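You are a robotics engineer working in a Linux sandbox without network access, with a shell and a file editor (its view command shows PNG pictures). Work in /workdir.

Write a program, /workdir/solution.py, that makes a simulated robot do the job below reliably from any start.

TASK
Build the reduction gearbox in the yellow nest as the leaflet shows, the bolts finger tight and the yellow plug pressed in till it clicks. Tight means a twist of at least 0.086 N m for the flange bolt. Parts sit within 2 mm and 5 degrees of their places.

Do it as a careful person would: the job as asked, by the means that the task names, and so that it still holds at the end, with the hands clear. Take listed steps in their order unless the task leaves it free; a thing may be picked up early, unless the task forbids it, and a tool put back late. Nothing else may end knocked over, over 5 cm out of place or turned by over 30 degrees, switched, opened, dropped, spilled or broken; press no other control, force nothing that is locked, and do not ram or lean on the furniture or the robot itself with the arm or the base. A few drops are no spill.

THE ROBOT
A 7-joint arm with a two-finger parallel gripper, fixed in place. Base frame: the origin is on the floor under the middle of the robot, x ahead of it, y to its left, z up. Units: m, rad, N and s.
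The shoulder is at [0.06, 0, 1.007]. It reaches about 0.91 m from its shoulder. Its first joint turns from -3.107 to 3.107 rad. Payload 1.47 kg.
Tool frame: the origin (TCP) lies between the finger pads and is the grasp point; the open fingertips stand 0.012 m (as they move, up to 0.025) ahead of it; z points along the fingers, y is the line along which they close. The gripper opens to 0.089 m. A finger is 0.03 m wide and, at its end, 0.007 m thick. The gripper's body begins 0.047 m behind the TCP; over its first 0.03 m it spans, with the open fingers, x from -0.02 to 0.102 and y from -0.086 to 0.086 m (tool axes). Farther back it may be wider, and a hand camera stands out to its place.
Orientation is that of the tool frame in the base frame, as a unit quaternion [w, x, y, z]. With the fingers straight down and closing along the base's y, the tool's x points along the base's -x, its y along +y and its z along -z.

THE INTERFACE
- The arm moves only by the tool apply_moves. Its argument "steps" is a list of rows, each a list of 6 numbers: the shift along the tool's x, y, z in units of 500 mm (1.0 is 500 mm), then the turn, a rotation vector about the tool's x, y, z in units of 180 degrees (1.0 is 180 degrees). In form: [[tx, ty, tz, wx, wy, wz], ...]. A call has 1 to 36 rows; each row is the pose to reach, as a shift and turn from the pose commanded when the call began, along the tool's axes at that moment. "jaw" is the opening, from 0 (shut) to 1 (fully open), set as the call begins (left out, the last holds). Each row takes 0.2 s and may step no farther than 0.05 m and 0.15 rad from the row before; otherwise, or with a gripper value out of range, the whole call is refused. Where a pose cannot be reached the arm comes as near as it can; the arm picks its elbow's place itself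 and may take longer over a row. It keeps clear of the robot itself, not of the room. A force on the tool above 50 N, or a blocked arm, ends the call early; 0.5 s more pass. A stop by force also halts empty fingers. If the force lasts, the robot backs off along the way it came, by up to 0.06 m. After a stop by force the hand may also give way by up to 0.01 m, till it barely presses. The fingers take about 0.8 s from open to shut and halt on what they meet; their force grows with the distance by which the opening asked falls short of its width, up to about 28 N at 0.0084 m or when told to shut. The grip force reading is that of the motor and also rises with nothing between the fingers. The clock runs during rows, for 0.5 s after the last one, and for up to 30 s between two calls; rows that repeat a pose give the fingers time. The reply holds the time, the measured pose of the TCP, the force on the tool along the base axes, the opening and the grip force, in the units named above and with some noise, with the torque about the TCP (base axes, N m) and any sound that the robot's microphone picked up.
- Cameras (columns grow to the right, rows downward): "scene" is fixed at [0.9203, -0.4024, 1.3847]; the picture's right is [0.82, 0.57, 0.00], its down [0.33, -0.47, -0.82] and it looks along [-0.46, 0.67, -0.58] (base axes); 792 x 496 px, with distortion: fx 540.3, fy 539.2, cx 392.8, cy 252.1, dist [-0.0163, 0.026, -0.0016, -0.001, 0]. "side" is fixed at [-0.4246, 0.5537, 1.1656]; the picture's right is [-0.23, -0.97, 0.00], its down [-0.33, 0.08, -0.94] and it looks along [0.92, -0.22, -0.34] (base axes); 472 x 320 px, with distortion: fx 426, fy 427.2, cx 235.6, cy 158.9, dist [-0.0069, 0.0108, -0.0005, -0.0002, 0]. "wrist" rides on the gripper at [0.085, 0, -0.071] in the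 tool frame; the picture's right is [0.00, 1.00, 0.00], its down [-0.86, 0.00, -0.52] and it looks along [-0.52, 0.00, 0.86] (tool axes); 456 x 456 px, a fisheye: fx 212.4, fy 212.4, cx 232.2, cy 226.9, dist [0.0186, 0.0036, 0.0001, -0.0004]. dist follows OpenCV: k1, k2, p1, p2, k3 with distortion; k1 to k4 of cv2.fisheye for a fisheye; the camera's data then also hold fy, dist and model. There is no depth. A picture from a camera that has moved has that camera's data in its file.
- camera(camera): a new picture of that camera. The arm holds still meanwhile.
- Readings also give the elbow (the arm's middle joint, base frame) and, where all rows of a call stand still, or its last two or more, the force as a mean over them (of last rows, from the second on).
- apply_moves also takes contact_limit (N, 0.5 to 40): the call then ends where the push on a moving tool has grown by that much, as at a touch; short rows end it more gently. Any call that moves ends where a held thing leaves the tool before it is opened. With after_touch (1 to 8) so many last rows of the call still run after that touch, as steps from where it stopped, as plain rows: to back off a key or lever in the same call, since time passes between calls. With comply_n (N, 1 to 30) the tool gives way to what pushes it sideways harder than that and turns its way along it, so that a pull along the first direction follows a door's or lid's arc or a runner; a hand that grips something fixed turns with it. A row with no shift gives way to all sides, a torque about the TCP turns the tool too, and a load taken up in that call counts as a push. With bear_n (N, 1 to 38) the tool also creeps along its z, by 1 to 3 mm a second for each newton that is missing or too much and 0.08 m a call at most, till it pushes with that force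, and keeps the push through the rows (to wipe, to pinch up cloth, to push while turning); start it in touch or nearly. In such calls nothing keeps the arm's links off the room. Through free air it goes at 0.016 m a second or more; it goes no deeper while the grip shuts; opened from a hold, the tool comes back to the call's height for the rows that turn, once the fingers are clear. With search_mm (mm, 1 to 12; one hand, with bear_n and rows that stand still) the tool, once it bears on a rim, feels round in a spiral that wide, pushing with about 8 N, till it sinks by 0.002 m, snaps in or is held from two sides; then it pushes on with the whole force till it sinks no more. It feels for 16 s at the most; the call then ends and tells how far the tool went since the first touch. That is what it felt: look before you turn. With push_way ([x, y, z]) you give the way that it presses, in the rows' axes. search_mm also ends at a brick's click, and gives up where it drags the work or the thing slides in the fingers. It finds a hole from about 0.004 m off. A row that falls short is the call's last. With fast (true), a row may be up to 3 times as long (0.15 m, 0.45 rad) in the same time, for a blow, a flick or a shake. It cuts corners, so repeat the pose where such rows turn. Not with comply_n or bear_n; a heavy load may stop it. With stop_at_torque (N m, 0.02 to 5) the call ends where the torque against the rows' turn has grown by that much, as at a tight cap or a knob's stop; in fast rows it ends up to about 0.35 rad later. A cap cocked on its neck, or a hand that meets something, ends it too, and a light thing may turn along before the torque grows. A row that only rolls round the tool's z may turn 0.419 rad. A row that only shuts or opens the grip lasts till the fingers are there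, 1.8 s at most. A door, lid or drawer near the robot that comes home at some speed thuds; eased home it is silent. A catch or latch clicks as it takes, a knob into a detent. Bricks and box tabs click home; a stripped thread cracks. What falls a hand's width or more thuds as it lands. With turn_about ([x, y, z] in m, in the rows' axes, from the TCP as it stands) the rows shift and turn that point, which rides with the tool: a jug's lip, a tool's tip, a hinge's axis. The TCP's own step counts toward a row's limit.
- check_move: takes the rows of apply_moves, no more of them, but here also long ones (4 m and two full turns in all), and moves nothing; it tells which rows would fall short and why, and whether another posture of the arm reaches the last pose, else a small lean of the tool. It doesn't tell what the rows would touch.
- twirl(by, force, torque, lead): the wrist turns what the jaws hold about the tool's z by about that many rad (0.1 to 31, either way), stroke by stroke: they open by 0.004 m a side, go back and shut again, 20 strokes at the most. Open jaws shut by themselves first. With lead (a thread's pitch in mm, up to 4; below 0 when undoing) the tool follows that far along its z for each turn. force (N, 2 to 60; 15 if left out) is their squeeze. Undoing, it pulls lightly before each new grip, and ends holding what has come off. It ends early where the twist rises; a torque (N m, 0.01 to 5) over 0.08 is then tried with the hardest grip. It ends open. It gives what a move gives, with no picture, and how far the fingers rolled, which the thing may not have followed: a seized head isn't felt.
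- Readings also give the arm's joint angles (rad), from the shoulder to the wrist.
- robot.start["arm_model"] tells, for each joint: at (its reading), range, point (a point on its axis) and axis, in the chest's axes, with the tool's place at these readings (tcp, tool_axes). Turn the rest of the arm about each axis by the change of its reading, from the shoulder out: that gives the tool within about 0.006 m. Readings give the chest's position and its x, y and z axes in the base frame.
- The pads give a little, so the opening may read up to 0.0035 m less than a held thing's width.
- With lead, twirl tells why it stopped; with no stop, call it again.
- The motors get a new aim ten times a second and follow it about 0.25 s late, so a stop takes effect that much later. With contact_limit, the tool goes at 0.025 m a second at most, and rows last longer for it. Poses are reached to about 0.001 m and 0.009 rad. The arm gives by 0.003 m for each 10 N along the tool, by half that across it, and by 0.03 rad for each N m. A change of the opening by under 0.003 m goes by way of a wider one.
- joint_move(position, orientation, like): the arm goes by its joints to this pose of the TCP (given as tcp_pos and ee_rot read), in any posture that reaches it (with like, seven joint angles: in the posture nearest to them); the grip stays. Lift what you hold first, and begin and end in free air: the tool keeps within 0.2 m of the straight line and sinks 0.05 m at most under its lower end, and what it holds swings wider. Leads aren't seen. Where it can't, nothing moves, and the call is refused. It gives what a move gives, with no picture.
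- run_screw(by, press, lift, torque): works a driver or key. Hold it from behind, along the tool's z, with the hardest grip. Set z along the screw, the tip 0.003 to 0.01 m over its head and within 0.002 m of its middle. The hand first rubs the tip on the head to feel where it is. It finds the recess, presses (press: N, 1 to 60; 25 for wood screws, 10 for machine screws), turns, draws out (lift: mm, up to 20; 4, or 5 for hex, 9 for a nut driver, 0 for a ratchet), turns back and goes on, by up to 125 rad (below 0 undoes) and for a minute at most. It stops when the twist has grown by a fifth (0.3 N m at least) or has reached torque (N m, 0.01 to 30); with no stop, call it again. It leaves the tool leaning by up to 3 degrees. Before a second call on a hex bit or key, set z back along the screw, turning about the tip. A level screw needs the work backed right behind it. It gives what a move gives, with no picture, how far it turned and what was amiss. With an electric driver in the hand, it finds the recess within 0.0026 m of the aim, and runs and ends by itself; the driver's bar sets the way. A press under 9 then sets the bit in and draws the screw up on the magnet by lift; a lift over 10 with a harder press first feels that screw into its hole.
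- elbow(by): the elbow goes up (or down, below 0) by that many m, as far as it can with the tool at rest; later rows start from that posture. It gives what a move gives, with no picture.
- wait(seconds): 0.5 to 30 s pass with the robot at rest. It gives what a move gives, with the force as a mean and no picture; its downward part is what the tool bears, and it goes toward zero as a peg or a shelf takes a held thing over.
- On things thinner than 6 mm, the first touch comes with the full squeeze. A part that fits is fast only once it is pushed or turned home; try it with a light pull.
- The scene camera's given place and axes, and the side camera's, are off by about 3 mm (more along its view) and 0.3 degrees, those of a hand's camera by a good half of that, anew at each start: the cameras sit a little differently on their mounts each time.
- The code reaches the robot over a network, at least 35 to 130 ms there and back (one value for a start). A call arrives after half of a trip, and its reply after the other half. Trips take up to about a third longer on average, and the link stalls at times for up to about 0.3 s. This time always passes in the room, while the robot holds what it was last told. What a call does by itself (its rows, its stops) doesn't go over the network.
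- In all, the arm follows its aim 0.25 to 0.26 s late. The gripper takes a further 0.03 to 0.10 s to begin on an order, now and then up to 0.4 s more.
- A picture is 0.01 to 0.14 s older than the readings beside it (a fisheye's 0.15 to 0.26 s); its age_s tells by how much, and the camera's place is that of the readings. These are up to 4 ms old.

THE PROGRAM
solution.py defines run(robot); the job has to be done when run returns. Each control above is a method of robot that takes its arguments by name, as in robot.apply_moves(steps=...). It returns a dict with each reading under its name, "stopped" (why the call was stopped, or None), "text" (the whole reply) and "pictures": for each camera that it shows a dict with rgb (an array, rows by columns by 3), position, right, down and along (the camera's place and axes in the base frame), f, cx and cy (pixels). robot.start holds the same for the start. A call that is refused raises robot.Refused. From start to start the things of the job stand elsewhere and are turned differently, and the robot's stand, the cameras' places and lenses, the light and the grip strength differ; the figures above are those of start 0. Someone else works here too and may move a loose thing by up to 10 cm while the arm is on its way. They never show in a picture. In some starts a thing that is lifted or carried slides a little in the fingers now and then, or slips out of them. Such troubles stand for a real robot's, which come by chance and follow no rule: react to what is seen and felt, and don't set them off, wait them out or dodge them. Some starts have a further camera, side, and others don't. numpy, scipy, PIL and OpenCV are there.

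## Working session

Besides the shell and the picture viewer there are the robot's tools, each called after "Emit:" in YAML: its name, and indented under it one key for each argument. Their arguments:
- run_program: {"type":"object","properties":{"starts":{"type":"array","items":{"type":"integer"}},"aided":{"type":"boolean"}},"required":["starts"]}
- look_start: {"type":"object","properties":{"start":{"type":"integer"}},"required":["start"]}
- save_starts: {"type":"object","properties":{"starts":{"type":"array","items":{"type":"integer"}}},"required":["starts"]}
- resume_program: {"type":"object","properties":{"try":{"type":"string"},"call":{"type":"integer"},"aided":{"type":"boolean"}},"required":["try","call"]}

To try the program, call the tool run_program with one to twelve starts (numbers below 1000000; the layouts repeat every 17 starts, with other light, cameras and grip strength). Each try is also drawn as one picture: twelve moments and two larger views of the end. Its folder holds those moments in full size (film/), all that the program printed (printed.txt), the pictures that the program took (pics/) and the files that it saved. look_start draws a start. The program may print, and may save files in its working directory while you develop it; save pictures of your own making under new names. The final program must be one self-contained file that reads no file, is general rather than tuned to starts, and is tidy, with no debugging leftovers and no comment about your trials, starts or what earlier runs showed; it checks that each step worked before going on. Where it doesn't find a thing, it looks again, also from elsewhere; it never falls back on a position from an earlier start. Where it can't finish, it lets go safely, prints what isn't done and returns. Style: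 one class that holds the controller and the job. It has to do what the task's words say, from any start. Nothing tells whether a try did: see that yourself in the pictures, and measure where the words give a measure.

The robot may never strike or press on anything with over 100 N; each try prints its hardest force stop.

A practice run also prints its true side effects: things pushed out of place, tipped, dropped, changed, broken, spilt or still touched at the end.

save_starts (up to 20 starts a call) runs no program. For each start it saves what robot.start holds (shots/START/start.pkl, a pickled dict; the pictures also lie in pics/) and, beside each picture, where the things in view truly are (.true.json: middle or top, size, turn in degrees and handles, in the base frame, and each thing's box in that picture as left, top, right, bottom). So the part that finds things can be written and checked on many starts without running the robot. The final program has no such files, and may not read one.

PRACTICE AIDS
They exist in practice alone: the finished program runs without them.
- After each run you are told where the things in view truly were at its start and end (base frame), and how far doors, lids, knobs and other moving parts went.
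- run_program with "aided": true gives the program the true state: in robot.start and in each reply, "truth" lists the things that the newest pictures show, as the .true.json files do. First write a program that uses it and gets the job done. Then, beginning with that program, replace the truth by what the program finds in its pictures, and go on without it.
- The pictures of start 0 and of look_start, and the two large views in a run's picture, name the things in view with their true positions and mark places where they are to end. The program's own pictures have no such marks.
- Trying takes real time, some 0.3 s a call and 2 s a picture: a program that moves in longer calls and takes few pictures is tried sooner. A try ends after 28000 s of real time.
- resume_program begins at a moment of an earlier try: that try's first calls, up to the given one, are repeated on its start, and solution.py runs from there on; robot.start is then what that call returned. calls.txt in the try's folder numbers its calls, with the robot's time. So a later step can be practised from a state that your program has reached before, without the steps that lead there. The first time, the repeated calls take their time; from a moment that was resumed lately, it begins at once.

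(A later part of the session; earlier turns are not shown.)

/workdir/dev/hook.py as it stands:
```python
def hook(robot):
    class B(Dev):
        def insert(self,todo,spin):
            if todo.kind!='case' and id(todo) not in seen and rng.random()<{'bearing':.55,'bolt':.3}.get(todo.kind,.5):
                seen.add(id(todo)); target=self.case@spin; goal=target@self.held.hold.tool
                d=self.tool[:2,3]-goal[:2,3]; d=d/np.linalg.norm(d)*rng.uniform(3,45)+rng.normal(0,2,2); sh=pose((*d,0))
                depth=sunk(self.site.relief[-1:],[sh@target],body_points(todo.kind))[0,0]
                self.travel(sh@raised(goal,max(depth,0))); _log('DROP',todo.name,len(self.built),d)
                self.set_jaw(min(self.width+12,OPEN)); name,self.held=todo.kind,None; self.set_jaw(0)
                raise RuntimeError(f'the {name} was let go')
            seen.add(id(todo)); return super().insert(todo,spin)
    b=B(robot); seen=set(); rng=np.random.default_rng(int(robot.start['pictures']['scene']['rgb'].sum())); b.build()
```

```bash
cd /workdir && cat > dev/drops.py <<'EOF'
import re,sys,glob
f=glob.glob(f'/workdir/runs/{sys.argv[1]}')[0]+'/log.txt'; L=open(f).read().split('\n'); pic=0; on=False; out=[]; lastfound=None; cur=[]
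for n,l in enumerate(L):
    s=re.sub(' +',' ',l).strip().replace('[ ','[')
    m=re.match(r'pic(\d+)$',s)
    if m: pic=int(m.group(1))
    if s.startswith('found'):
        x,y=[float(v) for v in re.search(r'\[(.*?)\]',s).group(1).split()][:2]
        if abs(x)<125 and abs(y)<85: cur.append(re.sub(r'\.\d* ',' ',s[6:s.index(']')]+' ')+s[s.index(']')+1:s.index(' a',s.index(']'))])
        continue
    if s.startswith('> fit_part') and n and L[n-1].strip().startswith('found') or s.startswith('> fit_part') and cur:
        if on: out.append(f'{n} P{pic} '+('; '.join(cur) or '-'))
        cur=[]
    if s.startswith('DROP') or s.startswith('!!'): on=True
    if s.startswith('DROP'): out.append(f'{n} '+s)
    elif s.startswith('!!') and not L[n-1].strip().startswith('!!') and 'let go' not in s: out.append(' '+s[:50])
    elif on and s.startswith('> pick'):
        out.append(' pick '+re.sub(r'\.\d*','',re.match(r'> pick \[(.*?tilt\d+)',s).group(1))+re.sub(r'\.\d*','',s[s.index(' ->'):s.index(' worth')]))
    elif on and s.startswith('> feel_top'): out.append(' feel')
    elif on and s.startswith('= '): out[-1]+=' '+s
a,b=(int(sys.argv[2]),int(sys.argv[3])) if len(sys.argv)>2 else (0,99)
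print('\n'.join(out[a:b]))
EOF
for s in 2 4; do echo "== $s"; python3 dev/drops.py 031_start$s 0 52 | awk '!/not to be seen/'; done
```

```text
== 2
145 DROP a lower bearing 1 [2.6 -17.8]
221 P29 bolt[-98 77 0   tilt0 c0.86 e0.45; bearing[-35 -1 28  tilt25 c0.59 e0.42
 feel = 3.19
 !! a lower bearing does not sit right
311 P42 bolt[-98 76 0   tilt0 c1.14 e0.41; bearing[38 0 23  tilt5 c0.62 e0.30
 pick bearing[415 -132 0 ] tilt0 -> [-39 3 58] h-1 lean0
 !! a lower bearing does not go into its place
447 P59 bolt[-98 76 0   tilt0 c1.12 e0.44; bearing[-36 -1 26   tilt10 c0.58 e0.43
 feel = 0.09
 pick bearing[-169 -69 0 ] tilt0 -> [0 0 58] h1 lean0
477 DROP a lower bearing 2 [-25. -5.6]
550 P73 bolt[-98 77 0   tilt0 c0.86 e0.45
 pick bearing[35 -161 0 ] tilt0 -> [0 0 58] h1 lean0 = 4.12
 feel = -0.01
 pick bearing[268 -125 0 ] tilt0 -> [37 0 58] h180 lean0 = 0.50
 pick drive shaft[316 19 10 ] tilt0 -> [37 -0 96] h-90 lean0 = -0.20
 pick gear[-399 5 0 ] tilt0 -> [37 -10 69] h-91 lean0
669 DROP the drive shaft's gear 5 [-15.2 -1.3]
740 P92 bolt[-98 76 0   tilt0 c1.13 e0.43; gear[-12 -6 44  tilt24 c0.78 e0.43
 pick gear[-12 -6 44] tilt24 -> [-218 -111 29] h-40 lean25
 pick gear[-219 -109 0 ] tilt0 -> [37 -0 69] h-91 lean0 = 0.00
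 pick spacer[54 -102 0 ] tilt0 -> [36 -0 82] h-90 lean0
810 DROP the spacer 6 [-1.3 -10.8]
 feel = -4.06
 !! the spacer does not sit right
896 P110 bolt[-98 76 0   tilt0 c1.10 e0.44
966 P122 bolt[-98 77 0   tilt0 c0.90 e0.42; bearing[-40 -8 37  tilt10 c0.74 e0.43
 pick bearing[-40 -8 37] tilt10 -> [-138 -120 29] h-30 lean10
1060 P136 bolt[-98 76 0   tilt0 c1.13 e0.43
1131 P148 bolt[-98 77 0   tilt0 c1.13 e0.46
1201 P160 bolt[-98 77 0   tilt0 c0.83 e0.43
1271 P172 bolt[-98 76 0   tilt0 c1.16 e0.43
1342 P184 bolt[-98 76 0   tilt0 c1.12 e0.45
1412 P196 bolt[-98 77 0   tilt0 c0.83 e0.46
== 4
140 DROP a lower bearing 1 [-0.9 -2.6]
 feel = -0.31
 pick bearing[403 87 0 ] tilt0 -> [-0 -0 58] h-0 lean0 = -0.30
 pick bearing[415 23 0 ] tilt0 -> [36 0 58] h-0 lean0 = 4.90
 feel = -0.11
 pick drive shaft[316 19 10 ] tilt0 -> [36 0 96] h-80 lean0
 !! the drive shaft slipped out of the fingers
317 P35 -
 pick drive shaft[329 21 29] tilt91 -> [226 95 36] h-170 lean65
 pick drive shaft[249 100 0 ] tilt0 -> [36 0 96] h-80 lean0 = 0.80
 pick gear[-341 -71 0 ] tilt0 -> [37 0 69] h-80 lean0
388 DROP the drive shaft's gear 5 [-19.9 -3. ]
462 P52 gear[-3 -4 37  tilt6 c0.78 e0.51
 pick gear[-3 -4 37] tilt6 -> [37 0 69] h-80 lean0 = -1.69
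 pick spacer[84 -180 0 ] tilt0 -> [37 0 82] h-80 lean0
510 DROP the spacer 6 [5.3 -16.1]
583 P67 -
 pick spacer[-28 -112 10] tilt90 -> [-210 -70 33] h-119 lean0
 pick spacer[-204 -62 10] tilt90 -> [-210 -97 31] h-50 lean25
 pick spacer[-200 -109 0 ] tilt0 -> [37 0 82] h-80 lean0 = -0.50
 pick layshaft[281 -173 0 ] tilt0 -> [-0 0 84] h-5 lean0
678 DROP the layshaft 7 [30.5 -19.7]
749 P86 -
 pick layshaft[12 -104 14] tilt96 -> [-170 -107 32] h-120 lean60
 pick layshaft[-160 -91 0 ] tilt0 -> [-0 0 84] h-5 lean0 = 0.20
 pick gear[-386 136 0 ] tilt0 -> [-2 1 87] h-15 lean25
817 DROP the layshaft's gear 8 [-41.7 14.9]
887 P103 gear[-41 17 36   tilt42 c0.67 e0.33
 pick gear[-41 17 36 ] tilt42 -> [-167 -106 29] h-70 lean40
 !! the robot refused a move: it found no way there
 !! the robot refused a move: it found no way there
 !! the robot refused a move: it found no way there
 !! the gear slipped out of the fingers
999 P116 -
 pick gear[-189 -43 0 ] tilt0 -> [-0 0 82] h-20 lean0 = -0.00
 pick input shaft[-170 10 0 ] tilt0 -> [-38 0 98] h-30 lean0
1043 DROP the input shaft 9 [-16.7 3.2]
1112 P131 input shaft[-56 5 38  tilt1 c0.78 e0.38
 pick input shaft[-56 5 38] tilt1 -> [-38 0 98] h-30 lean0 = 0.59
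 pick bearing[-67 102 0 ] tilt0 -> [37 0 98] h-40 lean0 = 0.20
 pick bearing[98 -87 0 ] tilt0 -> [4 0 98] h-5 lean0
1183 DROP an upper bearing 11 [21.8 -20. ]
1252 P148 bearing[39 -45 26   tilt90 c0.40 e0.29
 pick bearing[291 241 0 ] tilt0 -> [-1 0 101] h-5 lean10 = 0.70
1347 P162 bearing[40 15 40  tilt90 c0.66 e0.48
1413 P174 bearing[22 -28 39  tilt58 c0.78 e0.44
1481 P186 bearing[39 -45 26   tilt90 c0.41 e0.28
1547 P198 -
```

```bash
cd /workdir && ls dev | head -100 && wc -l src/*.py && cp solution.py dev/solution_devbuild_031.py && cp dev/gb_v026.py solution.py && md5sum solution.py
```

```text
SKIP_TWIRL
__pycache__
all27.sh
crop.py
drops.py
ds.py
ends.py
ex.py
fit.py
gaps.py
gb.py
gb_v020.py
gb_v022.py
gb_v026.py
hook.py
hook_drop.py
hook_stage.py
lg.sh
lib.py
mem.py
mont.py
replay.py
sb.sh
seq.py
sights.py
slips.py
src_v026
t1.py
t10.py
t11.py
t12.py
t13.py
t2.py
t20.py
t21.py
t22.py
t23.py
t24.py
t25.py
t26.py
t27.py
t28.py
t29.py
t3.py
t30.py
t31.py
t32.py
t33.py
t34.py
t35.py
t36.py
t37.py
t4.py
t40.py
t41.py
t5.py
t50.py
t51.py
t52.py
t53.py
t54.py
t55.py
t56.py
t57.py
t6.py
t7.py
t8.py
t9.py
times.py
  305 src/a_base.py
  125 src/b_parts.py
  405 src/c_vision.py
  193 src/d_arm.py
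  303 src/e_planning.py
  484 src/f_job.py
  105 src/z_shim.py
 1920 total
caa37395593faf74790b861f731a22a8  solution.py
```

```bash
cd /workdir && for f in a_base b_parts c_vision d_arm e_planning f_job; do echo "== $f"; diff dev/src_v026/$f.py src/$f.py | wc -l; done; diff dev/src_v026/b_parts.py src/b_parts.py; diff dev/src_v026/c_vision.py src/c_vision.py
```

```text
== a_base
4
== b_parts
5
== c_vision
32
== d_arm
14
== e_planning
83
== f_job
88
79a80,83
> def coincide(thing, other):
>     return thing.kind == other.kind and np.linalg.norm(thing.centre - other.centre) < 8
> 
> 
222a223,227
> @lru_cache(None)
> def body_points(kind):
>     return surface_points(kind, 8.0 if kind in CASTINGS else 3.0)[0]
> 
> 
375a381,405
> 
> 
> def stray_guesses(views, built, relief, kind):
>     """The likeliest poses of a part that has fallen onto the gearbox."""
>     views, rivals = nearest_views(views, built[-1].centre, 5), []
>     motions = np.array([pose((x, y, 0)) for x in range(-84, 85, 4) for y in range(-52, 53, 4)])
>     for place in resting_poses(kind):
>         thing = part(kind, raised(place, built[-1].centre[2]))
>         motions[:, 2, 3] = 0
>         motions[:, 2, 3] = sunk(relief[:1], motions @ thing.pose, body_points(kind))[0] - 2
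>         area, edge = evidence(filter(None, (probes_for(view, thing, (), True) for view in views[:4])), motions)
>         score = (area + 2 * edge) * (1 if thing.tilt > 0.1 else 1.3)
>         for _ in range(1 if thing.tilt > 0.1 else 5):
>             best = score.argmax()
>             rivals.append((score[best], moved(thing, motions[best])))
>             score[np.linalg.norm((motions - motions[best])[:, :2, 3], axis=1) < 12] = -np.inf
>     rivals = [fit(views, thing, (3, 3, 4, 0.2, 0.2, 0.1), occluders=built[1:], trials=200)
>               for _, thing in sorted(rivals, key=lambda rival: -rival[0])[:8]]
>     return [thing for thing in rivals if not any(coincide(thing, other) for other in built)]
> 
> 
> def find_stray(views, built, relief, kind):
>     """A list of the part of this kind that has fallen onto the gearbox, if there is one."""
>     found = [thing for thing in stray_guesses(views, built, relief, kind) if thing.edges > 0.3 and thing.colour > 0.55]
>     return sorted(found, key=lambda thing: -thing.score)[:1]
```

```bash
cd /workdir && diff dev/src_v026/a_base.py src/a_base.py; diff dev/src_v026/d_arm.py src/d_arm.py; diff dev/src_v026/e_planning.py src/e_planning.py
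```

```text
14c14
< from itertools import takewhile
---
> from itertools import product, takewhile
162a163
>     Between two different leans the tool passes through the upright, so that the wrist does not flip.
165c166,168
<     rotation = abs(turn) + np.linalg.norm(goal_swing - swing)
---
>     swings = np.array([swing, swing * (np.linalg.norm(goal_swing - swing) < 0.3), goal_swing])
>     swung = np.r_[0, np.cumsum(np.linalg.norm(np.diff(swings, axis=0), axis=1) + 1e-6)]
>     rotation = abs(turn) + swung[-1]
168,169c171,172
<         return [pose((x, y, z), swing + done * (goal_swing - swing)) @ facing(heading + done * turn)
<                 for x, y, z, done in keys]
---
>         return [pose((x, y, z), [np.interp(done * swung[-1], swung, column) for column in swings.T])
>                 @ facing(heading + done * turn) for x, y, z, done in keys]
44,48d43
< @lru_cache(None)
< def body_points(kind):
<     return surface_points(kind, 8.0 if kind in CASTINGS else 3.0)[0]
< 
< 
166,168c161,162
<     best = None
<     for hold in ranked_holds(thing.kind, [(starts, support_height(*thing.centre[:2]) + 1.5), (targets, foot + tips)],
<                              least_contact):
---
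>     ground, best = thing.centre[2] + min(sunk(site.relief[:1], [np.eye(4)], [thing.centre])[0, 0], 0), None
>     for hold in ranked_holds(thing.kind, [(starts, ground + 1.5), (targets, foot + tips)], least_contact):
188a183,188
> def elbow_room(site, things):
>     """For each cell of the relief, how far it is from anything on the table and from the table's edge."""
>     bare = (with_things(site.relief[:1], things, (0,))[0] < 1) & inside(TABLE, *AREA_GRID, -15)
>     return cv2.distanceTransform(bare.astype(np.uint8), cv2.DIST_L2, 5)
> 
> 
191,194c191
<     x, y = np.broadcast_arrays(*AREA_GRID)
<     bare = (with_things(site.relief[:1], things, (0,))[0] < 1) & inside(TABLE, x, y, -15)
<     spare = cv2.distanceTransform(bare.astype(np.uint8), cv2.DIST_L2, 5)[::10, ::10] - radius
<     x, y = x[::10, ::10], y[::10, ::10]
---
>     x, y, spare = (grid[::10, ::10] for grid in np.broadcast_arrays(*AREA_GRID, elbow_room(site, things) - radius))
223a221,264
> def slides(site, thing, others, obstacles):
>     """The ways to slide a thing over the bench, those that end most in the open first.
> 
>     Each is a frame on the ground at the thing's rear, with x along the way, and the way's length.
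>     """
>     cramp, ground = -elbow_room(site, others).clip(0, 50), with_things(site.relief[:1], obstacles, (0,))
>     body, lengths, found = apply(thing.pose, body_points(thing.kind)), np.arange(0, 161, 10), []
>     for heading in np.radians(range(0, 360, 15)):
>         frame = turned((*thing.centre[:2], support_height(*thing.centre[:2])), heading)
>         along, across, _ = apply(inverse(frame), body).T
>         rear = (along.min(), across[along < along.min() + 2].mean(), 0)
>         shifts = [pose(length * frame[:3, 0]) for length in lengths]
>         depth, tightness = sunk(ground, shifts, body)[0], sunk(cramp[None], shifts, body * (1, 1, 0))[0]
>         found += [(tight + 0.05 * length + 0.5 * abs(rear[1]), frame @ pose(rear), length)
>                   for length, tight, deepest in zip(lengths, tightness, np.maximum.accumulate(depth))
>                   if length % 40 == 0 and tight < tightness[0] - 3 and deepest < depth[0] + 3]
>     return [way[1:] for way in sorted(found, key=lambda way: way[0])]
> 
> 
> def pushers(lean):
>     """Poses of the shut hand just behind the origin, to push along x with a finger's back or with both edges."""
>     return np.array([pose((-PAD - 6, aside, 2 + PAD * np.sin(lean))) @ facing(heading, sign * lean)
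>                      @ pose((0, 0, -fingertip(0)))
>                      for heading, reach in ((np.pi / 2, 12), (-np.pi / 2, 12), (0, 4), (np.pi, 4))
>                      for aside in sorted(range(-reach, reach + 1, 2), key=abs) for sign in (1, -1)])
> 
> 
> def plan_shove(site, thing, others):
>     """The poses between which the shut fingers slide a thing out into the open, or None.
> 
>     Small parts in its way are pushed along.
>     """
>     large = [other for other in others if extent_of(other.kind) > 25]
>     relief, crowded = (with_things(site.relief, things, LOOSE_HEADROOM) for things in (large, others + [thing]))
>     for (frame, length), lean in product(slides(site, thing, others, large), (0, 0.1, 0.2, 0.35)):
>         tools = frame @ pushers(lean)
>         for shift in np.linspace(0, length + 7, length // 6):
>             tools = tools[room(relief, pose(shift * frame[:3, 0]) @ tools, hand_points(0)) > 0]
>         found = best_place(site, crowded, tools, np.eye(4), (0,))
>         if found:
>             return found[0], pose((length + 7) * frame[:3, 0]) @ found[0]
>     return None
> 
> 
247c288,289
<     on_nest = [thing for thing in apart_from(loose, *wanted) if inside(NEST, *thing.centre[:2])]
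---
>     moves = list(filter(None, (plan_step(site, thing, apart_from(loose, thing), todo, seat) for thing in wanted)))
>     on_nest = [thing for thing in apart_from(loose, *(move.thing for move in moves)) if inside(NEST, *thing.centre[:2])]
251d292
<     moves = list(filter(None, (plan_step(site, thing, apart_from(loose, thing), todo, seat) for thing in wanted)))
253c294
<         return max(moves, key=lambda move: move.worth + 5 * inside(NEST, *move.thing.centre[:2])), True
---
>         return max(moves, key=lambda move: (inside(NEST, *move.thing.centre[:2]), move.worth)), True
```

```bash
cd /workdir && cat src/f_job.py
```

```text
# -------------------------------------------------------------------- the job

# Where the wrist camera looks at the bench from: x, y, height, and heading and pitch in degrees.
LOOKOUTS = [(-420, -50, 280, 30, 0), (-200, -170, 230, 30, 0), (20, -170, 270, 30, 0), (250, 0, 240, 20, 10),
            (360, 60, 270, -90, -15), (130, 30, 230, -90, 0), (-120, 30, 270, -90, -15), (-330, 60, 230, -90, 0),
            (-250, 0, 270, 160, 10), (0, -170, 230, 150, 0), (220, -170, 270, 150, 0), (440, -50, 240, 150, 0)]
LOOKOUT_SHIFTS = [(0, 0, 0, 0, 0), (60, 25, -15, 20, 0), (-60, -25, 20, -20, 0)]
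CRUISE = 150.0                            # the empty hand passes over any part at this height
BOLT_LEAD, BOLT_TWIST = 1.25, 0.15        # mm a turn, and N m
TIGHT_FOOT = 20.0                         # the height of a tight bolt's tip in the case
ATTEMPTS = 9                              # for each step


def lookout(arm, x, y, z, heading, pitch):
    """The tool's pose for a lookout, as near to it as the arm gets."""
    position = np.array([x, y, z], float)
    azimuth = bearing_of(position - arm.shoulder)
    offset = wrap(np.radians(heading) - azimuth)
    orientation = facing(azimuth + np.copysign(max(abs(offset), 0.5), offset), -np.radians(pitch))
    tool = pose(position) @ orientation @ pose(-CAMERA_MOUNT[:3, 3])
    while stretch(arm, tool) > REACH:
        tool[:2, 3] -= 10 * np.array([np.cos(azimuth), np.sin(azimuth)])
    return tool


class GearboxBuilder:
    """Drives the arm and builds the gearbox. A setback raises RuntimeError and leads to a new look round."""

    def __init__(self, robot):
        self.robot, self.reading = robot, robot.start
        self.bench = np.eye(4)                    # the bench frame in the base frame
        self.aim = self.tool                      # the commanded pose
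        self.mount, self.rays = CAMERA_MOUNT, fisheye_rays(robot.start["pictures"]["wrist"])
        self.stand = (-290, 100, 290, TABLE[3])   # wherever the leaflet stands, it is within this
        self.bare = bare_relief(self.stand)
        self.site = SimpleNamespace(arm=arm_in(self.bench, robot.start), relief=self.bare, failed=[])
        self.case = pose((0, 0, NEST_TOP))
        self.loose, self.built = [], []
        self.held = None                          # the move under way, while its part is in the hand
        self.tours, self.clicked = 0, False

    # ------------------------------------------------------------- moving

    @property
    def tool(self):
        turn = Rotation.from_quat(np.roll(self.reading["ee_rot"], -1)).as_rotvec()
        return inverse(self.bench) @ pose(1000 * np.array(self.reading["tcp_pos"]), turn)

    @property
    def width(self):
        return 1000 * self.reading["width"]

    @property
    def carried(self):
        """The pose of the part in the hand."""
        return self.tool @ inverse(self.held.hold.tool)

    def call(self, control, aim=None, **arguments):
        """Runs a control that is to end at the aim, if it has one, and tells whether it got there."""
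        try:
            self.reading = control(**arguments)
        except self.robot.Refused as refusal:
            raise RuntimeError(f"the robot refused a move: {refusal}") from None
        arrived = aim is not None and not self.reading["stopped"] and "out of reach" not in self.reading["text"]
        self.aim = aim if arrived else self.tool
        self.clicked |= "snap" in self.reading["text"]
        if self.held and (self.width < 2.5 or "left the tool" in self.reading["text"]):
            name, self.held = self.held.thing.kind, None
            raise RuntimeError(f"the {name} slipped out of the fingers")
        return arrived

    def follow(self, poses, **options):
        """Moves through the poses, a row each, and tells whether it got to the last."""
        while poses:
            offsets = [inverse(self.aim) @ goal for goal in poses[:36]]
            offsets = list(takewhile(lambda offset: np.linalg.norm(rotvec_of(offset)) < 2.9, offsets))
            rows = [[*(offset[:3, 3] / 500).tolist(), *(rotvec_of(offset) / np.pi).tolist()] for offset in offsets]
            if not self.call(self.robot.apply_moves, poses[len(rows) - 1], steps=rows, **options):
                return False
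            poses = poses[len(rows):]
        return True

    def jump(self, goal, angles):
        """Goes by the joints to a pose close by, after which the commanded pose is known exactly."""
        target = self.bench @ goal
        orientation = np.roll(Rotation.from_matrix(target[:3, :3]).as_quat(), 1)
        self.call(self.robot.joint_move, goal, position=(target[:3, 3] / 1000).tolist(),
                  orientation=orientation.tolist(), like=[float(angle) for angle in angles])

    def set_jaw(self, opening):
        self.follow([self.aim], jaw=float(opening / OPEN))

    def moving_points(self):
        """Points on the hand and on what it holds, in the tool frame."""
        if not self.held:
            return hand_points(0, 40, OPEN)
        hold = self.held.hold
        return np.vstack([hand_points(hold.width), apply(inverse(hold.tool), body_points(self.held.thing.kind))])

    def travel(self, goal, **options):
        """Goes over everything to the goal, or as far down toward it as is safe at speed."""
        relief = with_things(self.site.relief, self.loose, LOOSE_HEADROOM)
        for _ in range(3):
            now, (then, _) = self.reading["joint angles"], posture(self.site.arm, goal)
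            rough = (then[0] - now[0]) - (then[6] - now[6])
            turn = rough + wrap(swing_and_heading(goal)[1] - swing_and_heading(self.aim)[1] - rough)
            rows = route(self.site.arm, relief, self.aim, goal, turn, self.moving_points(), 0 if self.held else CRUISE)
            arrived = self.follow(rows, **options)
            if self.reading["stopped"]:
                break
            if self.reading["joint angles"][5] < 0:
                self.unflip()
                continue
            self.settle()
            if arrived:
                return
        self.site.failed.append(goal)
        raise RuntimeError("the arm did not get where it was sent")

    def settle(self):
        """Brings the elbow back on top, from where it wanders off on the way, and the tool onto its aim."""
        aim = self.aim
        if abs(self.reading["joint angles"][2]) > 0.3:
            self.call(self.robot.elbow, by=0.3)
        self.jump(aim, [*posture(self.site.arm, aim)[0][:6], self.reading["joint angles"][6]])

    def unflip(self):
        """Brings back a wrist that has bent over the wrong way, high above the front of the bench."""
        self.rise(max(250 - self.aim[2, 3], 1))
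        goal = lookout(self.site.arm, self.aim[0, 3], -150, 350, 30, 0)
        self.jump(goal, posture(self.site.arm, goal)[0])

    def rise(self, height):
        self.follow(line(self.aim, raised(self.aim, height), 16))

    def lower(self, goal, force=5.0, stride=5.0):
        """Goes slowly to the goal and tells whether it got there without meeting anything."""
        return self.follow(line(self.aim, goal, stride) + [goal], contact_limit=force)

    def bear(self, force, rows=4, **options):
        """Pushes straight down with this force."""
        self.call(self.robot.apply_moves, steps=[[0.0] * 6] * rows, bear_n=force,
                  push_way=(-self.aim[2, :3]).tolist(), **options)

    # ------------------------------------------------------------- seeing

    def snapshot(self):
        self.follow([self.aim] * 2)
        picture = self.robot.camera(camera="wrist")["pictures"]["wrist"]
        return make_view(picture, self.tool, self.width, self.mount, self.rays)

    def look(self):
        view = self.snapshot()
        add_cues(view, self.stand, self.loose + self.built)
        return view

    def tour(self):
        """Views of the whole bench, from other places than the last time."""
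        shift, views = LOOKOUT_SHIFTS[self.tours % len(LOOKOUT_SHIFTS)], []
        self.tours += 1
        for place in np.add(LOOKOUTS, shift):
            with suppress(RuntimeError):                      # a view from short of the lookout serves too
                self.travel(lookout(self.site.arm, *place), jaw=1.0)
            views.append(self.snapshot())
        return views

    def move_frame(self, change):
        self.bench, self.aim = self.bench @ change, inverse(change) @ self.aim
        self.site.arm = arm_in(self.bench, self.robot.start)

    def spot_nest(self):
        """Where any camera shows the nest; the arm swings aside if it hides it."""
        for swing in (0, 0.5, -1.0):
            if swing:
                about_shoulder = turned(self.site.arm.shoulder, swing) @ pose(-self.site.arm.shoulder)
                self.jump(raised(about_shoulder @ self.aim, 30), self.reading["joint angles"] + swing * np.eye(7)[0])
            for camera in sorted(self.robot.start["pictures"]):
                frame = find_nest(self.robot.camera(camera=camera)["pictures"][camera])
                if frame is not None:
                    return frame
        raise RuntimeError("no camera shows the yellow nest")

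    def find_bench(self):
        """Measures the bench, the camera's mount and the leaflet's place, and finds the parts."""
        self.move_frame(self.spot_nest())
        for _ in LOOKOUT_SHIFTS:
            views = self.tour()
            change, mount, agreeing = calibrate(views, CAMERA_MOUNT)
            if agreeing >= 20:
                break
        else:
            raise RuntimeError("the marks on the nest and the plate can't be made out")
        self.move_frame(change)
        self.mount = mount
        for view in views:
            view.pose = inverse(change) @ view.tool @ mount
        self.stand = find_leaflet(views)
        self.site.relief = self.bare = bare_relief(self.stand)
        self.survey(views)

    def survey(self, views):
        """Finds the parts that are still needed, on the bench or else on the gearbox."""
        for view in views:
            add_cues(view, self.stand, self.built)
        wanted = {kind: count - sum(thing.kind == kind for thing in self.built) for kind, count in COUNTS.items()}
        self.loose = detect(views, self.built, wanted)
        for kind, count in wanted.items():
            if self.built and sum(thing.kind == kind for thing in self.loose) < count:
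                self.loose += find_stray(views, self.built, self.site.relief, kind)

    def around(self, thing, distance):
        return [other for other in apart_from(self.loose + self.built, thing)
                if np.linalg.norm(other.centre - thing.centre) < distance + extent_of(other.kind)]

    def sight(self, view, thing):
        """A loose part's place, by this view and by what was known, or None if it is no longer there."""
        others = self.around(thing, 120)
        beneath = [other for other in self.built if covers(thing, other)]
        seen = fit([without(view, apart_from(others, *beneath))], thing, freedom(thing, 2.0), occluders=others)
        offset = inverse(thing.pose) @ seen.pose
        shift, turn = np.linalg.norm(seen.centre - thing.centre), np.linalg.norm(rotvec_of(offset))
        if max(shift, turn * extent_of(thing.kind)) > 5:
            return None
        if seen.edges < 0.33 and (seen.colour < 0.25 or merit(seen) < 0.3):
            return None
        return part(thing.kind, thing.pose @ pose(0.6 * offset[:3, 3], 0.6 * rotvec_of(offset)))

    def has_left(self, view, thing):
        """Whether the view plainly shows that a part is no longer at its place."""
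        seen = fit([view], thing, freedom(thing, 1.0), occluders=self.around(thing, 120), trials=20, passes=1)
        return seen.area > 120 and seen.colour < 0 and seen.edges < 0.25

    def measure_case(self, view):
        """Follows the case, which has some play in the nest, by its own outline or the cover's."""
        casting = [thing for thing in self.built if thing.kind in CASTINGS][-1]
        seen = fit([view], casting, (0.8, 0.8, 0, 0, 0, 0.012), occluders=self.around(casting, 120), colour_weight=0)
        if seen.edges > 0.2:
            motion = seen.pose @ inverse(casting.pose)
            self.case = motion @ self.case
            self.set_built([moved(thing, motion) for thing in self.built])

    def set_built(self, things):
        self.built = things
        self.site.relief = with_things(self.bare, things, FIXED_HEADROOM)

    # ----------------------------------------------------------- handling

    def pick(self, move):
        """Looks at the part from close by, grips it and checks its width."""
        hold, thing = move.hold, move.thing
        self.travel(raised(move.start @ hold.tool, 60), jaw=float(hold.approach / OPEN))
        view = self.look()
        seen, neighbours = self.sight(view, thing), apart_from(self.around(thing, 130), *self.built)
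        if seen is None or any(self.has_left(view, other) for other in neighbours):
            raise RuntimeError(f"the {thing.kind} or a part near it is not where it was")
        grasp = seen.pose @ inverse(thing.pose) @ move.start @ hold.tool
        self.follow(line(self.aim, raised(grasp, self.aim[2, 3] - grasp[2, 3]), 5))
        self.lower(grasp)
        if self.tool[2, 3] - grasp[2, 3] < 2.5:
            self.set_jaw(0)
            if abs(self.width + 1.5 - hold.width) < 4:
                off = inverse(grasp) @ self.tool                # the fingers centre the part along their line
                hold.tool = hold.tool @ pose(off[:3, 3] * (1, 0, 1), rotvec_of(off) * (0, 1, 0))
                self.loose, self.held = apart_from(self.loose, thing), move
                return
            self.set_jaw(hold.approach)
        self.site.failed.append(grasp)
        raise RuntimeError(f"the {thing.kind} could not be gripped")

    def let_go(self):
        opening, self.held = self.held.hold.release, None
        self.set_jaw(opening)
        self.rise(max(70.0, sunk(self.site.relief[-1:], [self.aim], hand_points(opening))[0, 0]))

    def set_down(self, target):
        """Puts the held part on the table and checks that it stays there."""
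        thing, goal = part(self.held.thing.kind, target), target @ self.held.hold.tool
        self.travel(raised(goal, 20))
        if self.lower(raised(goal, 4), 3.0):
            self.lower(raised(goal, -1.5), 3.0, 1.5)
        self.loose.append(thing)
        self.let_go()
        seen = self.sight(self.look(), thing)
        if seen is None:
            raise RuntimeError(f"the {thing.kind} did not stay where it was put")
        self.loose[-1] = seen

    def shove(self, kind):
        """Slides a fallen part of this kind, which the fingers can't get round, out into the open."""
        strokes = ((thing, plan_shove(self.site, thing, apart_from(self.loose, thing)))
                   for thing in self.loose if thing.kind == kind and thing.tilt > 0.3)
        for thing, stroke in strokes:
            if stroke:
                self.site.failed.append(stroke[0])
                self.travel(raised(stroke[0], 60), jaw=0.0)
                if not self.has_left(self.look(), thing) and self.lower(stroke[0]):
                    self.lower(stroke[1])
                    self.follow(line(self.aim, stroke[0], 3)[:1])
                return

    def insert(self, todo, spin):
        """Feels the held part into its seat; returns how far short of it the part stopped."""
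        for attempt in range(3):
            target = self.case @ spin
            goal = target @ self.held.hold.tool
            depth = sunk(self.site.relief[1:2], [target], body_points(todo.kind))[0, 0]
            self.travel(raised(goal, depth + 12))
            self.lower(raised(goal, depth + 1))
            self.lower(pose((*(target - self.carried)[:2, 3], -1.5)) @ goal)
            self.bear(todo.force)
            for _ in range(3):
                before = (self.carried - target)[2, 3]
                if before > 1.5 + todo.slack:
                    self.bear(10, search_mm=3 + attempt)
                gap = (self.carried - target)[2, 3]
                if gap > before - 1.5:
                    break
            if gap < min(6.5, 0.55 * depth):
                return gap
            self.rise(depth - gap + 15)
            if self.built:
                self.measure_case(self.look())
        raise RuntimeError(f"{todo.name} does not go into its place")

    def feel_top(self, thing, span, force=0):
        """By how much a part in the gearbox stands too high, felt with the fingertips this far apart."""
        tool = pose((0, 0, np.ceil(length_of(thing.kind)) + fingertip(span))) @ facing(0)
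        relief = with_things(self.bare, apart_from(self.built + self.loose, thing), FIXED_HEADROOM)
        places = spun(turned(thing.pose[:3, 3], rotvec_of(self.case)[2]), 2 if thing.kind != "dowel" else 12)
        found = best_place(self.site, relief, places, tool, (span,), slack=4.0)
        if found is None:
            raise RuntimeError(f"the {thing.kind} can't be reached to check it")
        goal = found[0] @ tool
        self.travel(raised(goal, 20), jaw=span / OPEN)
        self.lower(raised(goal, -4), 4.0, 3.0)
        if force and self.tool[2, 3] > goal[2, 3] - 2:
            self.bear(force, 8)
        excess = self.tool[2, 3] - goal[2, 3]
        self.rise(30)
        return excess

    def fetch(self, todo):
        """Picks up the part for a step, after any moves that have to come first, and returns its move."""
        for _ in range(10):
            move, to_seat = next_move(self.site, self.loose, todo, self.case @ todo.seat)
            if move is None:
                self.shove(todo.kind)
                raise RuntimeError(f"{todo.name} is not to be seen, or lay where it could not be taken")
            self.pick(move)
            if to_seat:
                return move
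            self.set_down(move.target)
        raise RuntimeError(f"{todo.name} can't be brought into a good position")

    def put_in(self, todo, move, spin):
        """Takes the held part to its seat and lets go; tells whether it surely went home."""
        try:
            self.clicked = False
            sure = self.insert(todo, spin) < 1.5 and (self.clicked or todo.kind != "plug")
            self.let_go()
            return sure
        except RuntimeError:
            if self.held or np.linalg.norm((self.tool @ inverse(move.hold.tool) - move.target)[:2, 3]) > 15:
                raise
        self.set_jaw(move.hold.release)                       # it slipped over its seat and may have gone in
        self.rise(70)
        return False

    def fit_part(self, todo):
        """Carries out one step of the leaflet and checks it. A part that fell into the seat is pressed home."""
        fallen = [thing for thing in self.loose if coincide(thing, part(todo.kind, self.case @ todo.seat))]
        if fallen and self.built:
            self.loose, spin, move, sure = apart_from(self.loose, *fallen), todo.seat, None, False
        else:
            move = self.fetch(todo)
            spin = inverse(self.case) @ move.target
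            sure = self.put_in(todo, move, spin)
        self.set_built(self.built + [part(todo.kind, self.case @ spin)])
        try:
            self.check_seated(todo, move, sure)
        except RuntimeError:
            self.set_built(self.built[:-1])
            raise

    def check_seated(self, todo, move, sure):
        """Checks the newest part by eye and, in doubt, by touch. One that is jammed is taken out again."""
        view = self.look()
        self.measure_case(view)
        thing = self.built[-1]
        seen = fit([view], thing, (0.5, 0.5, 0, 0, 0, 0), occluders=self.built[:-1], colour_weight=0, passes=1)
        if sure and seen.edges > 0.2:
            return
        excess = self.feel_top(thing, todo.span, 25 if todo.kind == "plug" else 15)
        if excess > 1.5 and move:
            grasp = raised(thing.pose @ move.hold.tool, excess + 1)
            self.travel(raised(grasp, 20), jaw=float(move.hold.release / OPEN))
            self.lower(grasp)
            self.set_jaw(0)
            self.held = move if self.width > 2.5 else None
        if abs(excess) > 1.5:
            raise RuntimeError(f"{todo.name} does not sit right")

    def tighten(self, hole):
        """Twirls a bolt down till the twist rises, and checks that its head has come down."""
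        def bolt_at(foot):
            return part("bolt", self.case @ pose((*hole, foot)))

        bolt = min(self.built, key=lambda thing: np.linalg.norm(thing.centre - bolt_at(TIGHT_FOOT).centre))
        self.set_built([bolt_at(TIGHT_FOOT) if thing is bolt else thing for thing in self.built])
        bolt = min(self.built, key=lambda thing: np.linalg.norm(thing.centre - bolt.centre))
        excess = self.feel_top(bolt, 0)
        tool = pose((0, 0, 63.5 + excess + fingertip(13))) @ facing(0)
        found = best_place(self.site, self.site.relief, spun(bolt.pose, 36), tool, (23,), slack=8.0)
        if found is None or excess < -2:
            raise RuntimeError("a bolt is not in its hole, or can't be reached")
        self.travel(raised(found[0] @ tool, 20), jaw=23 / OPEN)
        self.lower(found[0] @ tool)
        for _ in range(4):
            self.call(self.robot.twirl, by=31, lead=BOLT_LEAD, torque=BOLT_TWIST, force=15)
            tight = "rose to the torque" in self.reading["text"]
            if tight or "hold nothing" in self.reading["text"]:
                break
        self.rise(50)
        self.measure_case(self.look())
        if not tight or self.feel_top(bolt_at(TIGHT_FOOT), 0) > 1.5:
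            raise RuntimeError("a bolt did not come down tight")

    # ------------------------------------------------------ the whole job

    def free_hand(self):
        """Puts down what the hand holds, on a free spot or where it came from, and lifts the hand."""
        if self.held:
            thing, hold = self.held.thing, self.held.hold
            spots = standing_at(free_spots(self.site, self.loose, thing, radius_of(thing.kind)))
            found = len(spots) and best_place(self.site, with_things(self.site.relief, self.loose, LOOSE_HEADROOM),
                                              spots, hold.tool, (hold.release, hold.width))
            self.set_down(found[0] if found else self.held.start)
        self.rise(max(CRUISE - self.aim[2, 3], 1))

    def persist(self, action):
        """Repeats an action after setbacks, each time from a new look round."""
        for attempt in range(ATTEMPTS):
            try:
                if attempt:
                    self.free_hand()
                    self.survey(self.tour())
                return action()
            except RuntimeError as setback:
                print(f"Setback: {setback}.")
                if attempt == ATTEMPTS - 1:
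                    raise

    def leave(self):
        """Lets go of anything and takes the hand away from the gearbox."""
        with suppress(RuntimeError):
            self.free_hand()
        with suppress(RuntimeError):
            if self.held:
                self.lower(raised(self.aim, -max(self.carried[2, 3], 1)))
                self.let_go()
        with suppress(RuntimeError):
            if self.tours:
                self.travel(lookout(self.site.arm, 20, -130, 340, 30, 0), jaw=1.0)

    def build(self):
        fitting = [(f"fit {todo.name}", partial(self.fit_part, todo)) for todo in STEPS]
        tightening = [("tighten a bolt", partial(self.tighten, hole)) for hole in BOLT_HOLES]
        remaining = fitting[:-1] + tightening + fitting[-1:]
        try:
            self.find_bench()
            while remaining:
                self.persist(remaining[0][1])
                remaining.pop(0)
        except RuntimeError as setback:
            print(f"Giving up, because {setback}. Not done: {', '.join(name for name, _ in remaining)}.")
        self.leave()
        if not remaining:
            print("The gearbox is built, with its bolts tight and its plug in.")


def run(robot):
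    GearboxBuilder(robot).build()
```

```bash
cd /workdir && cat dev/hook_drop.py; python3 dev/drops.py 031_start6 | cut -c1-200 | head -70
```

```text
def hook(robot):
    class B(Dev):
        def insert(self,todo,spin):
            if todo.kind!='case' and id(todo) not in seen and rng.random()<{'bearing':.55,'bolt':.3}.get(todo.kind,.5):
                seen.add(id(todo)); target=self.case@spin; goal=target@self.held.hold.tool
                d=self.tool[:2,3]-goal[:2,3]; d=d/np.linalg.norm(d)*rng.uniform(3,45)+rng.normal(0,2,2); sh=pose((*d,0))
                depth=sunk(self.site.relief[-1:],[sh@target],body_points(todo.kind))[0,0]
                self.travel(sh@raised(goal,max(depth,0))); _log('DROP',todo.name,len(self.built),d)
                self.set_jaw(min(self.width+12,OPEN)); name,self.held=todo.kind,None; self.set_jaw(0)
                raise RuntimeError(f'the {name} was let go')
            seen.add(id(todo)); return super().insert(todo,spin)
    b=B(robot); seen=set(); rng=np.random.default_rng(int(robot.start['pictures']['scene']['rgb'].sum())); b.build()
148 DROP a lower bearing 1 [46.8 3.9]
225 P29 bearing[9 2 34  tilt4 c0.75 e0.38
 pick bearing[9 2 34] tilt4 -> [-37 -0 58] h-0 lean0 = 4.38
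 feel = -0.01
 pick bearing[269 -165 0 ] tilt0 -> [-0 -0 58] h-0 lean0 = -0.30
 pick bearing[-30 -139 0 ] tilt0 -> [37 -0 58] h180 lean0 = 2.20
 feel = 0.09
 pick drive shaft[316 19 10 ] tilt0 -> [37 0 96] h-95 lean0 = -0.10
 pick gear[-416 -17 0 ] tilt0 -> [37 0 69] h-95 lean0
374 DROP the drive shaft's gear 5 [-6.6 -1.8]
 feel = -4.52
 !! the drive shaft's gear does not sit right
464 P51 bolt[39 -82 0   tilt0 c0.63 e0.40; gear[-1 -2 38  tilt3 c0.80 e0.45
 pick gear[-1 -2 38] tilt3 -> [37 0 69] h-95 lean0
 !! the gear or a part near it is not where it was
546 P64 bolt[40 -82 0   tilt0 c0.50 e0.42; gear[-0 -2 37  tilt5 c0.58 e0.47
 pick gear[-0 -2 37] tilt5 -> [37 0 69] h-95 lean0
 !! the gear or a part near it is not where it was
626 P77 bolt[40 -82 0   tilt0 c0.41 e0.43
 pick gear[-415 -119 0 ] tilt0 -> [37 0 69] h-95 lean0 = 3.70
 feel = 7.58
 !! the drive shaft's gear does not sit right
 !! the gear did not stay where it was put
755 P92 bolt[40 -82 0   tilt0 c0.57 e0.41; gear[-3 -2 38  tilt6 c0.82 e0.44
 pick gear[-3 -2 38] tilt6 -> [36 -1 69] h-95 lean0
 !! the gear or a part near it is not where it was
837 P105 bolt[40 -82 0   tilt0 c0.51 e0.41; gear[-2 7 27   tilt37 c0.72 e0.32
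 pick gear[-315 97 0] tilt0 -> [36 -1 69] h-45 lean0
 !! the gear or a part near it is not where it was
916 P118 bolt[39 -82 0   tilt0 c0.41 e0.42
 pick gear[-315 97 0 ] tilt0 -> [36 -1 69] h-95 lean0
 !! the gear or a part near it is not where it was
997 P131 bolt[40 -82 0   tilt0 c0.65 e0.39; gear[-3 -1 37  tilt6 c0.80 e0.47
 pick gear[-3 -1 37] tilt6 -> [36 -1 69] h-95 lean0 = -2.32
 pick spacer[106 -137 0 ] tilt0 -> [38 -1 82] h-95 lean0
1043 DROP the spacer 6 [0.6 -5.2]
 feel = -2.26
 !! the spacer does not sit right
1131 P147 bolt[39 -82 0   tilt0 c0.52 e0.40
 !! the spacer is not to be seen, or lay where it c
1202 P159 bolt[40 -82 0   tilt0 c0.41 e0.41
 !! the spacer is not to be seen, or lay where it c
1274 P171 bolt[40 -82 0   tilt0 c0.60 e0.40
 !! the spacer is not to be seen, or lay where it c
1346 P183 bolt[39 -82 0   tilt0 c0.53 e0.42
 !! the spacer is not to be seen, or lay where it c
1417 P195 bolt[39 -82 0   tilt0 c0.44 e0.41
 !! the spacer is not to be seen, or lay where it c
1489 P207 bolt[40 -81 0   tilt0 c0.65 e0.39
 !! the spacer is not to be seen, or lay where it c
1561 P219 bolt[40 -82 0   tilt0 c0.51 e0.41
 !! the spacer is not to be seen, or lay where it c
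1632 P231 bolt[40 -82 0   tilt0 c0.40 e0.43
 !! the spacer is not to be seen, or lay where it c
```

```bash
cd /workdir && for s in 9 11 12; do echo "== $s"; python3 dev/drops.py 031_start$s | grep -v "^ pick .*tilt0 .*lean0 = -\?[01]\." | cut -c1-170 | head -26; done
```

```text
== 9
278 DROP the drive shaft's gear 5 [-14.5 6.3]
351 P37 bearing[-123 46 0   tilt0 c1.25 e0.55; bolt[117 -26 0   tilt0 c0.57 e0.42
 pick gear[-166 -111 0 ] tilt0 -> [36 -0 69] h-85 lean0 = 2.19
 feel = -0.02
 !! the layshaft's gear is not to be seen, or lay w
526 P55 bearing[-123 46 0   tilt0 c1.24 e0.41; gear[-20 31 21  tilt83 c1.21 e0.14; bolt[117 -26 0   tilt0 c0.90 e0.45
 !! the layshaft's gear is not to be seen, or lay w
598 P67 bearing[-123 46 0   tilt0 c1.28 e0.46; gear[-19 32 27  tilt55 c0.98 e0.27; bolt[116 -25 0   tilt0 c0.81 e0.42
 !! the layshaft's gear is not to be seen, or lay w
669 P79 bearing[-123 46 0   tilt0 c1.26 e0.56; gear[-20 31 25  tilt41 c1.23 e0.25; bolt[117 -26 0   tilt0 c0.59 e0.43
 !! the layshaft's gear is not to be seen, or lay w
740 P91 bearing[-123 47 0   tilt0 c1.30 e0.42; gear[-21 35 26  tilt63 c1.10 e0.30; bolt[117 -26 0   tilt0 c0.88 e0.46
 pick gear[-21 35 26] tilt63 -> [-163 -110 30] h-0 lean50
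 !! the gear or a part near it is not where it was
819 P104 bearing[-123 46 0   tilt0 c1.31 e0.45; gear[-21 33 23  tilt72 c1.07 e0.23; bolt[117 -25 0   tilt0 c0.79 e0.43
 !! the layshaft's gear is not to be seen, or lay w
890 P116 bearing[-123 46 0   tilt0 c1.22 e0.53; gear[-21 30 22   tilt29 c0.96 e0.27; bolt[117 -25 0   tilt0 c0.60 e0.43
 !! the layshaft's gear is not to be seen, or lay w
962 P128 bearing[-123 46 0   tilt0 c1.26 e0.41; gear[-20 32 31   tilt58 c1.01 e0.48; bolt[117 -26 0   tilt0 c0.90 e0.45
 !! the layshaft's gear is not to be seen, or lay w
1034 P140 bearing[-123 46 0   tilt0 c1.29 e0.46; gear[-21 31 25   tilt47 c0.90 e0.15; bolt[117 -26 0   tilt0 c0.75 e0.42
 !! the layshaft's gear is not to be seen, or lay w
== 11
123 DROP a lower bearing 1 [23.3 -27.7]
200 P27 bolt[116 -64 0   tilt0 c1.05 e0.46
 pick bearing[289 103 0 ] tilt0 -> [-37 0 58] h0 lean0 = 6.00
 feel = -0.01
 pick bearing[261 -182 0 ] tilt0 -> [-0 -0 58] h-0 lean0 = 4.41
 feel = 8.19
 !! a lower bearing does not sit right
363 P43 bolt[117 -63 0   tilt0 c0.81 e0.38
 pick bearing[269 172 0 ] tilt0 -> [-0 -1 58] h0 lean0
 !! a lower bearing does not go into its place
504 P60 bolt[116 -63 0   tilt0 c0.95 e0.40; bearing[-1 -1 26  tilt10 c0.57 e0.43
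 feel = 0.09
 pick bearing[349 99 0 ] tilt0 -> [36 0 58] h2 lean0
539 DROP a lower bearing 3 [32.6 10.2]
613 P74 bolt[117 -64 0  tilt0 c1.06 e0.45
 pick bearing[-91 -89 0 ] tilt0 -> [41 0 58] h2 lean0 = 2.68
 feel = -0.01
 pick drive shaft[317 19 10 ] tilt0 -> [36 0 96] h-75 lean0
666 DROP the drive shaft 4 [37.8 2.5]
743 P89 bolt[117 -63 0   tilt0 c0.75 e0.39
 !! the drive shaft is not to be seen, or lay where
817 P101 bolt[116 -64 0   tilt0 c0.92 e0.41
 !! the drive shaft is not to be seen, or lay where
889 P113 bolt[116 -63 0   tilt0 c1.06 e0.46
 !! the drive shaft is not to be seen, or lay where
966 P125 bolt[117 -64 0   tilt0 c0.74 e0.40
== 12
121 DROP a lower bearing 1 [11.7 -3.2]
 feel = 7.99
 !! a lower bearing does not sit right
217 P28 bearing[-25 -1 33  tilt11 c0.63 e0.36
 pick bearing[-25 -1 33] tilt11 -> [-29 0 58] h-0 lean0 = 2.52
 feel = -0.01
 pick bearing[-18 -174 0 ] tilt0 -> [36 0 58] h-0 lean0
305 DROP a lower bearing 3 [-10.9 -34.7]
380 P45 bearing[36 1 22  tilt5 c0.63 e0.34
 feel = -3.91
 !! a lower bearing does not sit right
469 P58 bearing[42 7 19  tilt33 c0.62 e0.32
 pick gear[-287 31 0 ] tilt0 -> [37 0 69] h-85 lean0
542 DROP the drive shaft's gear 5 [-26.3 -1.1]
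614 P75 -
 pick gear[-390 -164 0 ] tilt0 -> [37 0 69] h-85 lean0 = 3.79
 feel = 54.18
 !! the drive shaft's gear does not sit right
727 P89 bearing[-5 -5 40  tilt26 c0.60 e0.31; gear[-9 -1 37  tilt8 c0.77 e0.45
 !! the drive shaft's gear is not to be seen, or la
797 P101 gear[37 3 32  tilt23 c0.82 e0.33
 pick gear[37 3 32] tilt23 -> [-180 -18 34] h-90 lean50
 !! the gear or a part near it is not where it was
874 P114 -
 !! the drive shaft's gear is not to be seen, or la
946 P126 bearing[-6 -6 40  tilt26 c0.63 e0.32; gear[-9 -1 37  tilt5 c0.76 e0.49
```

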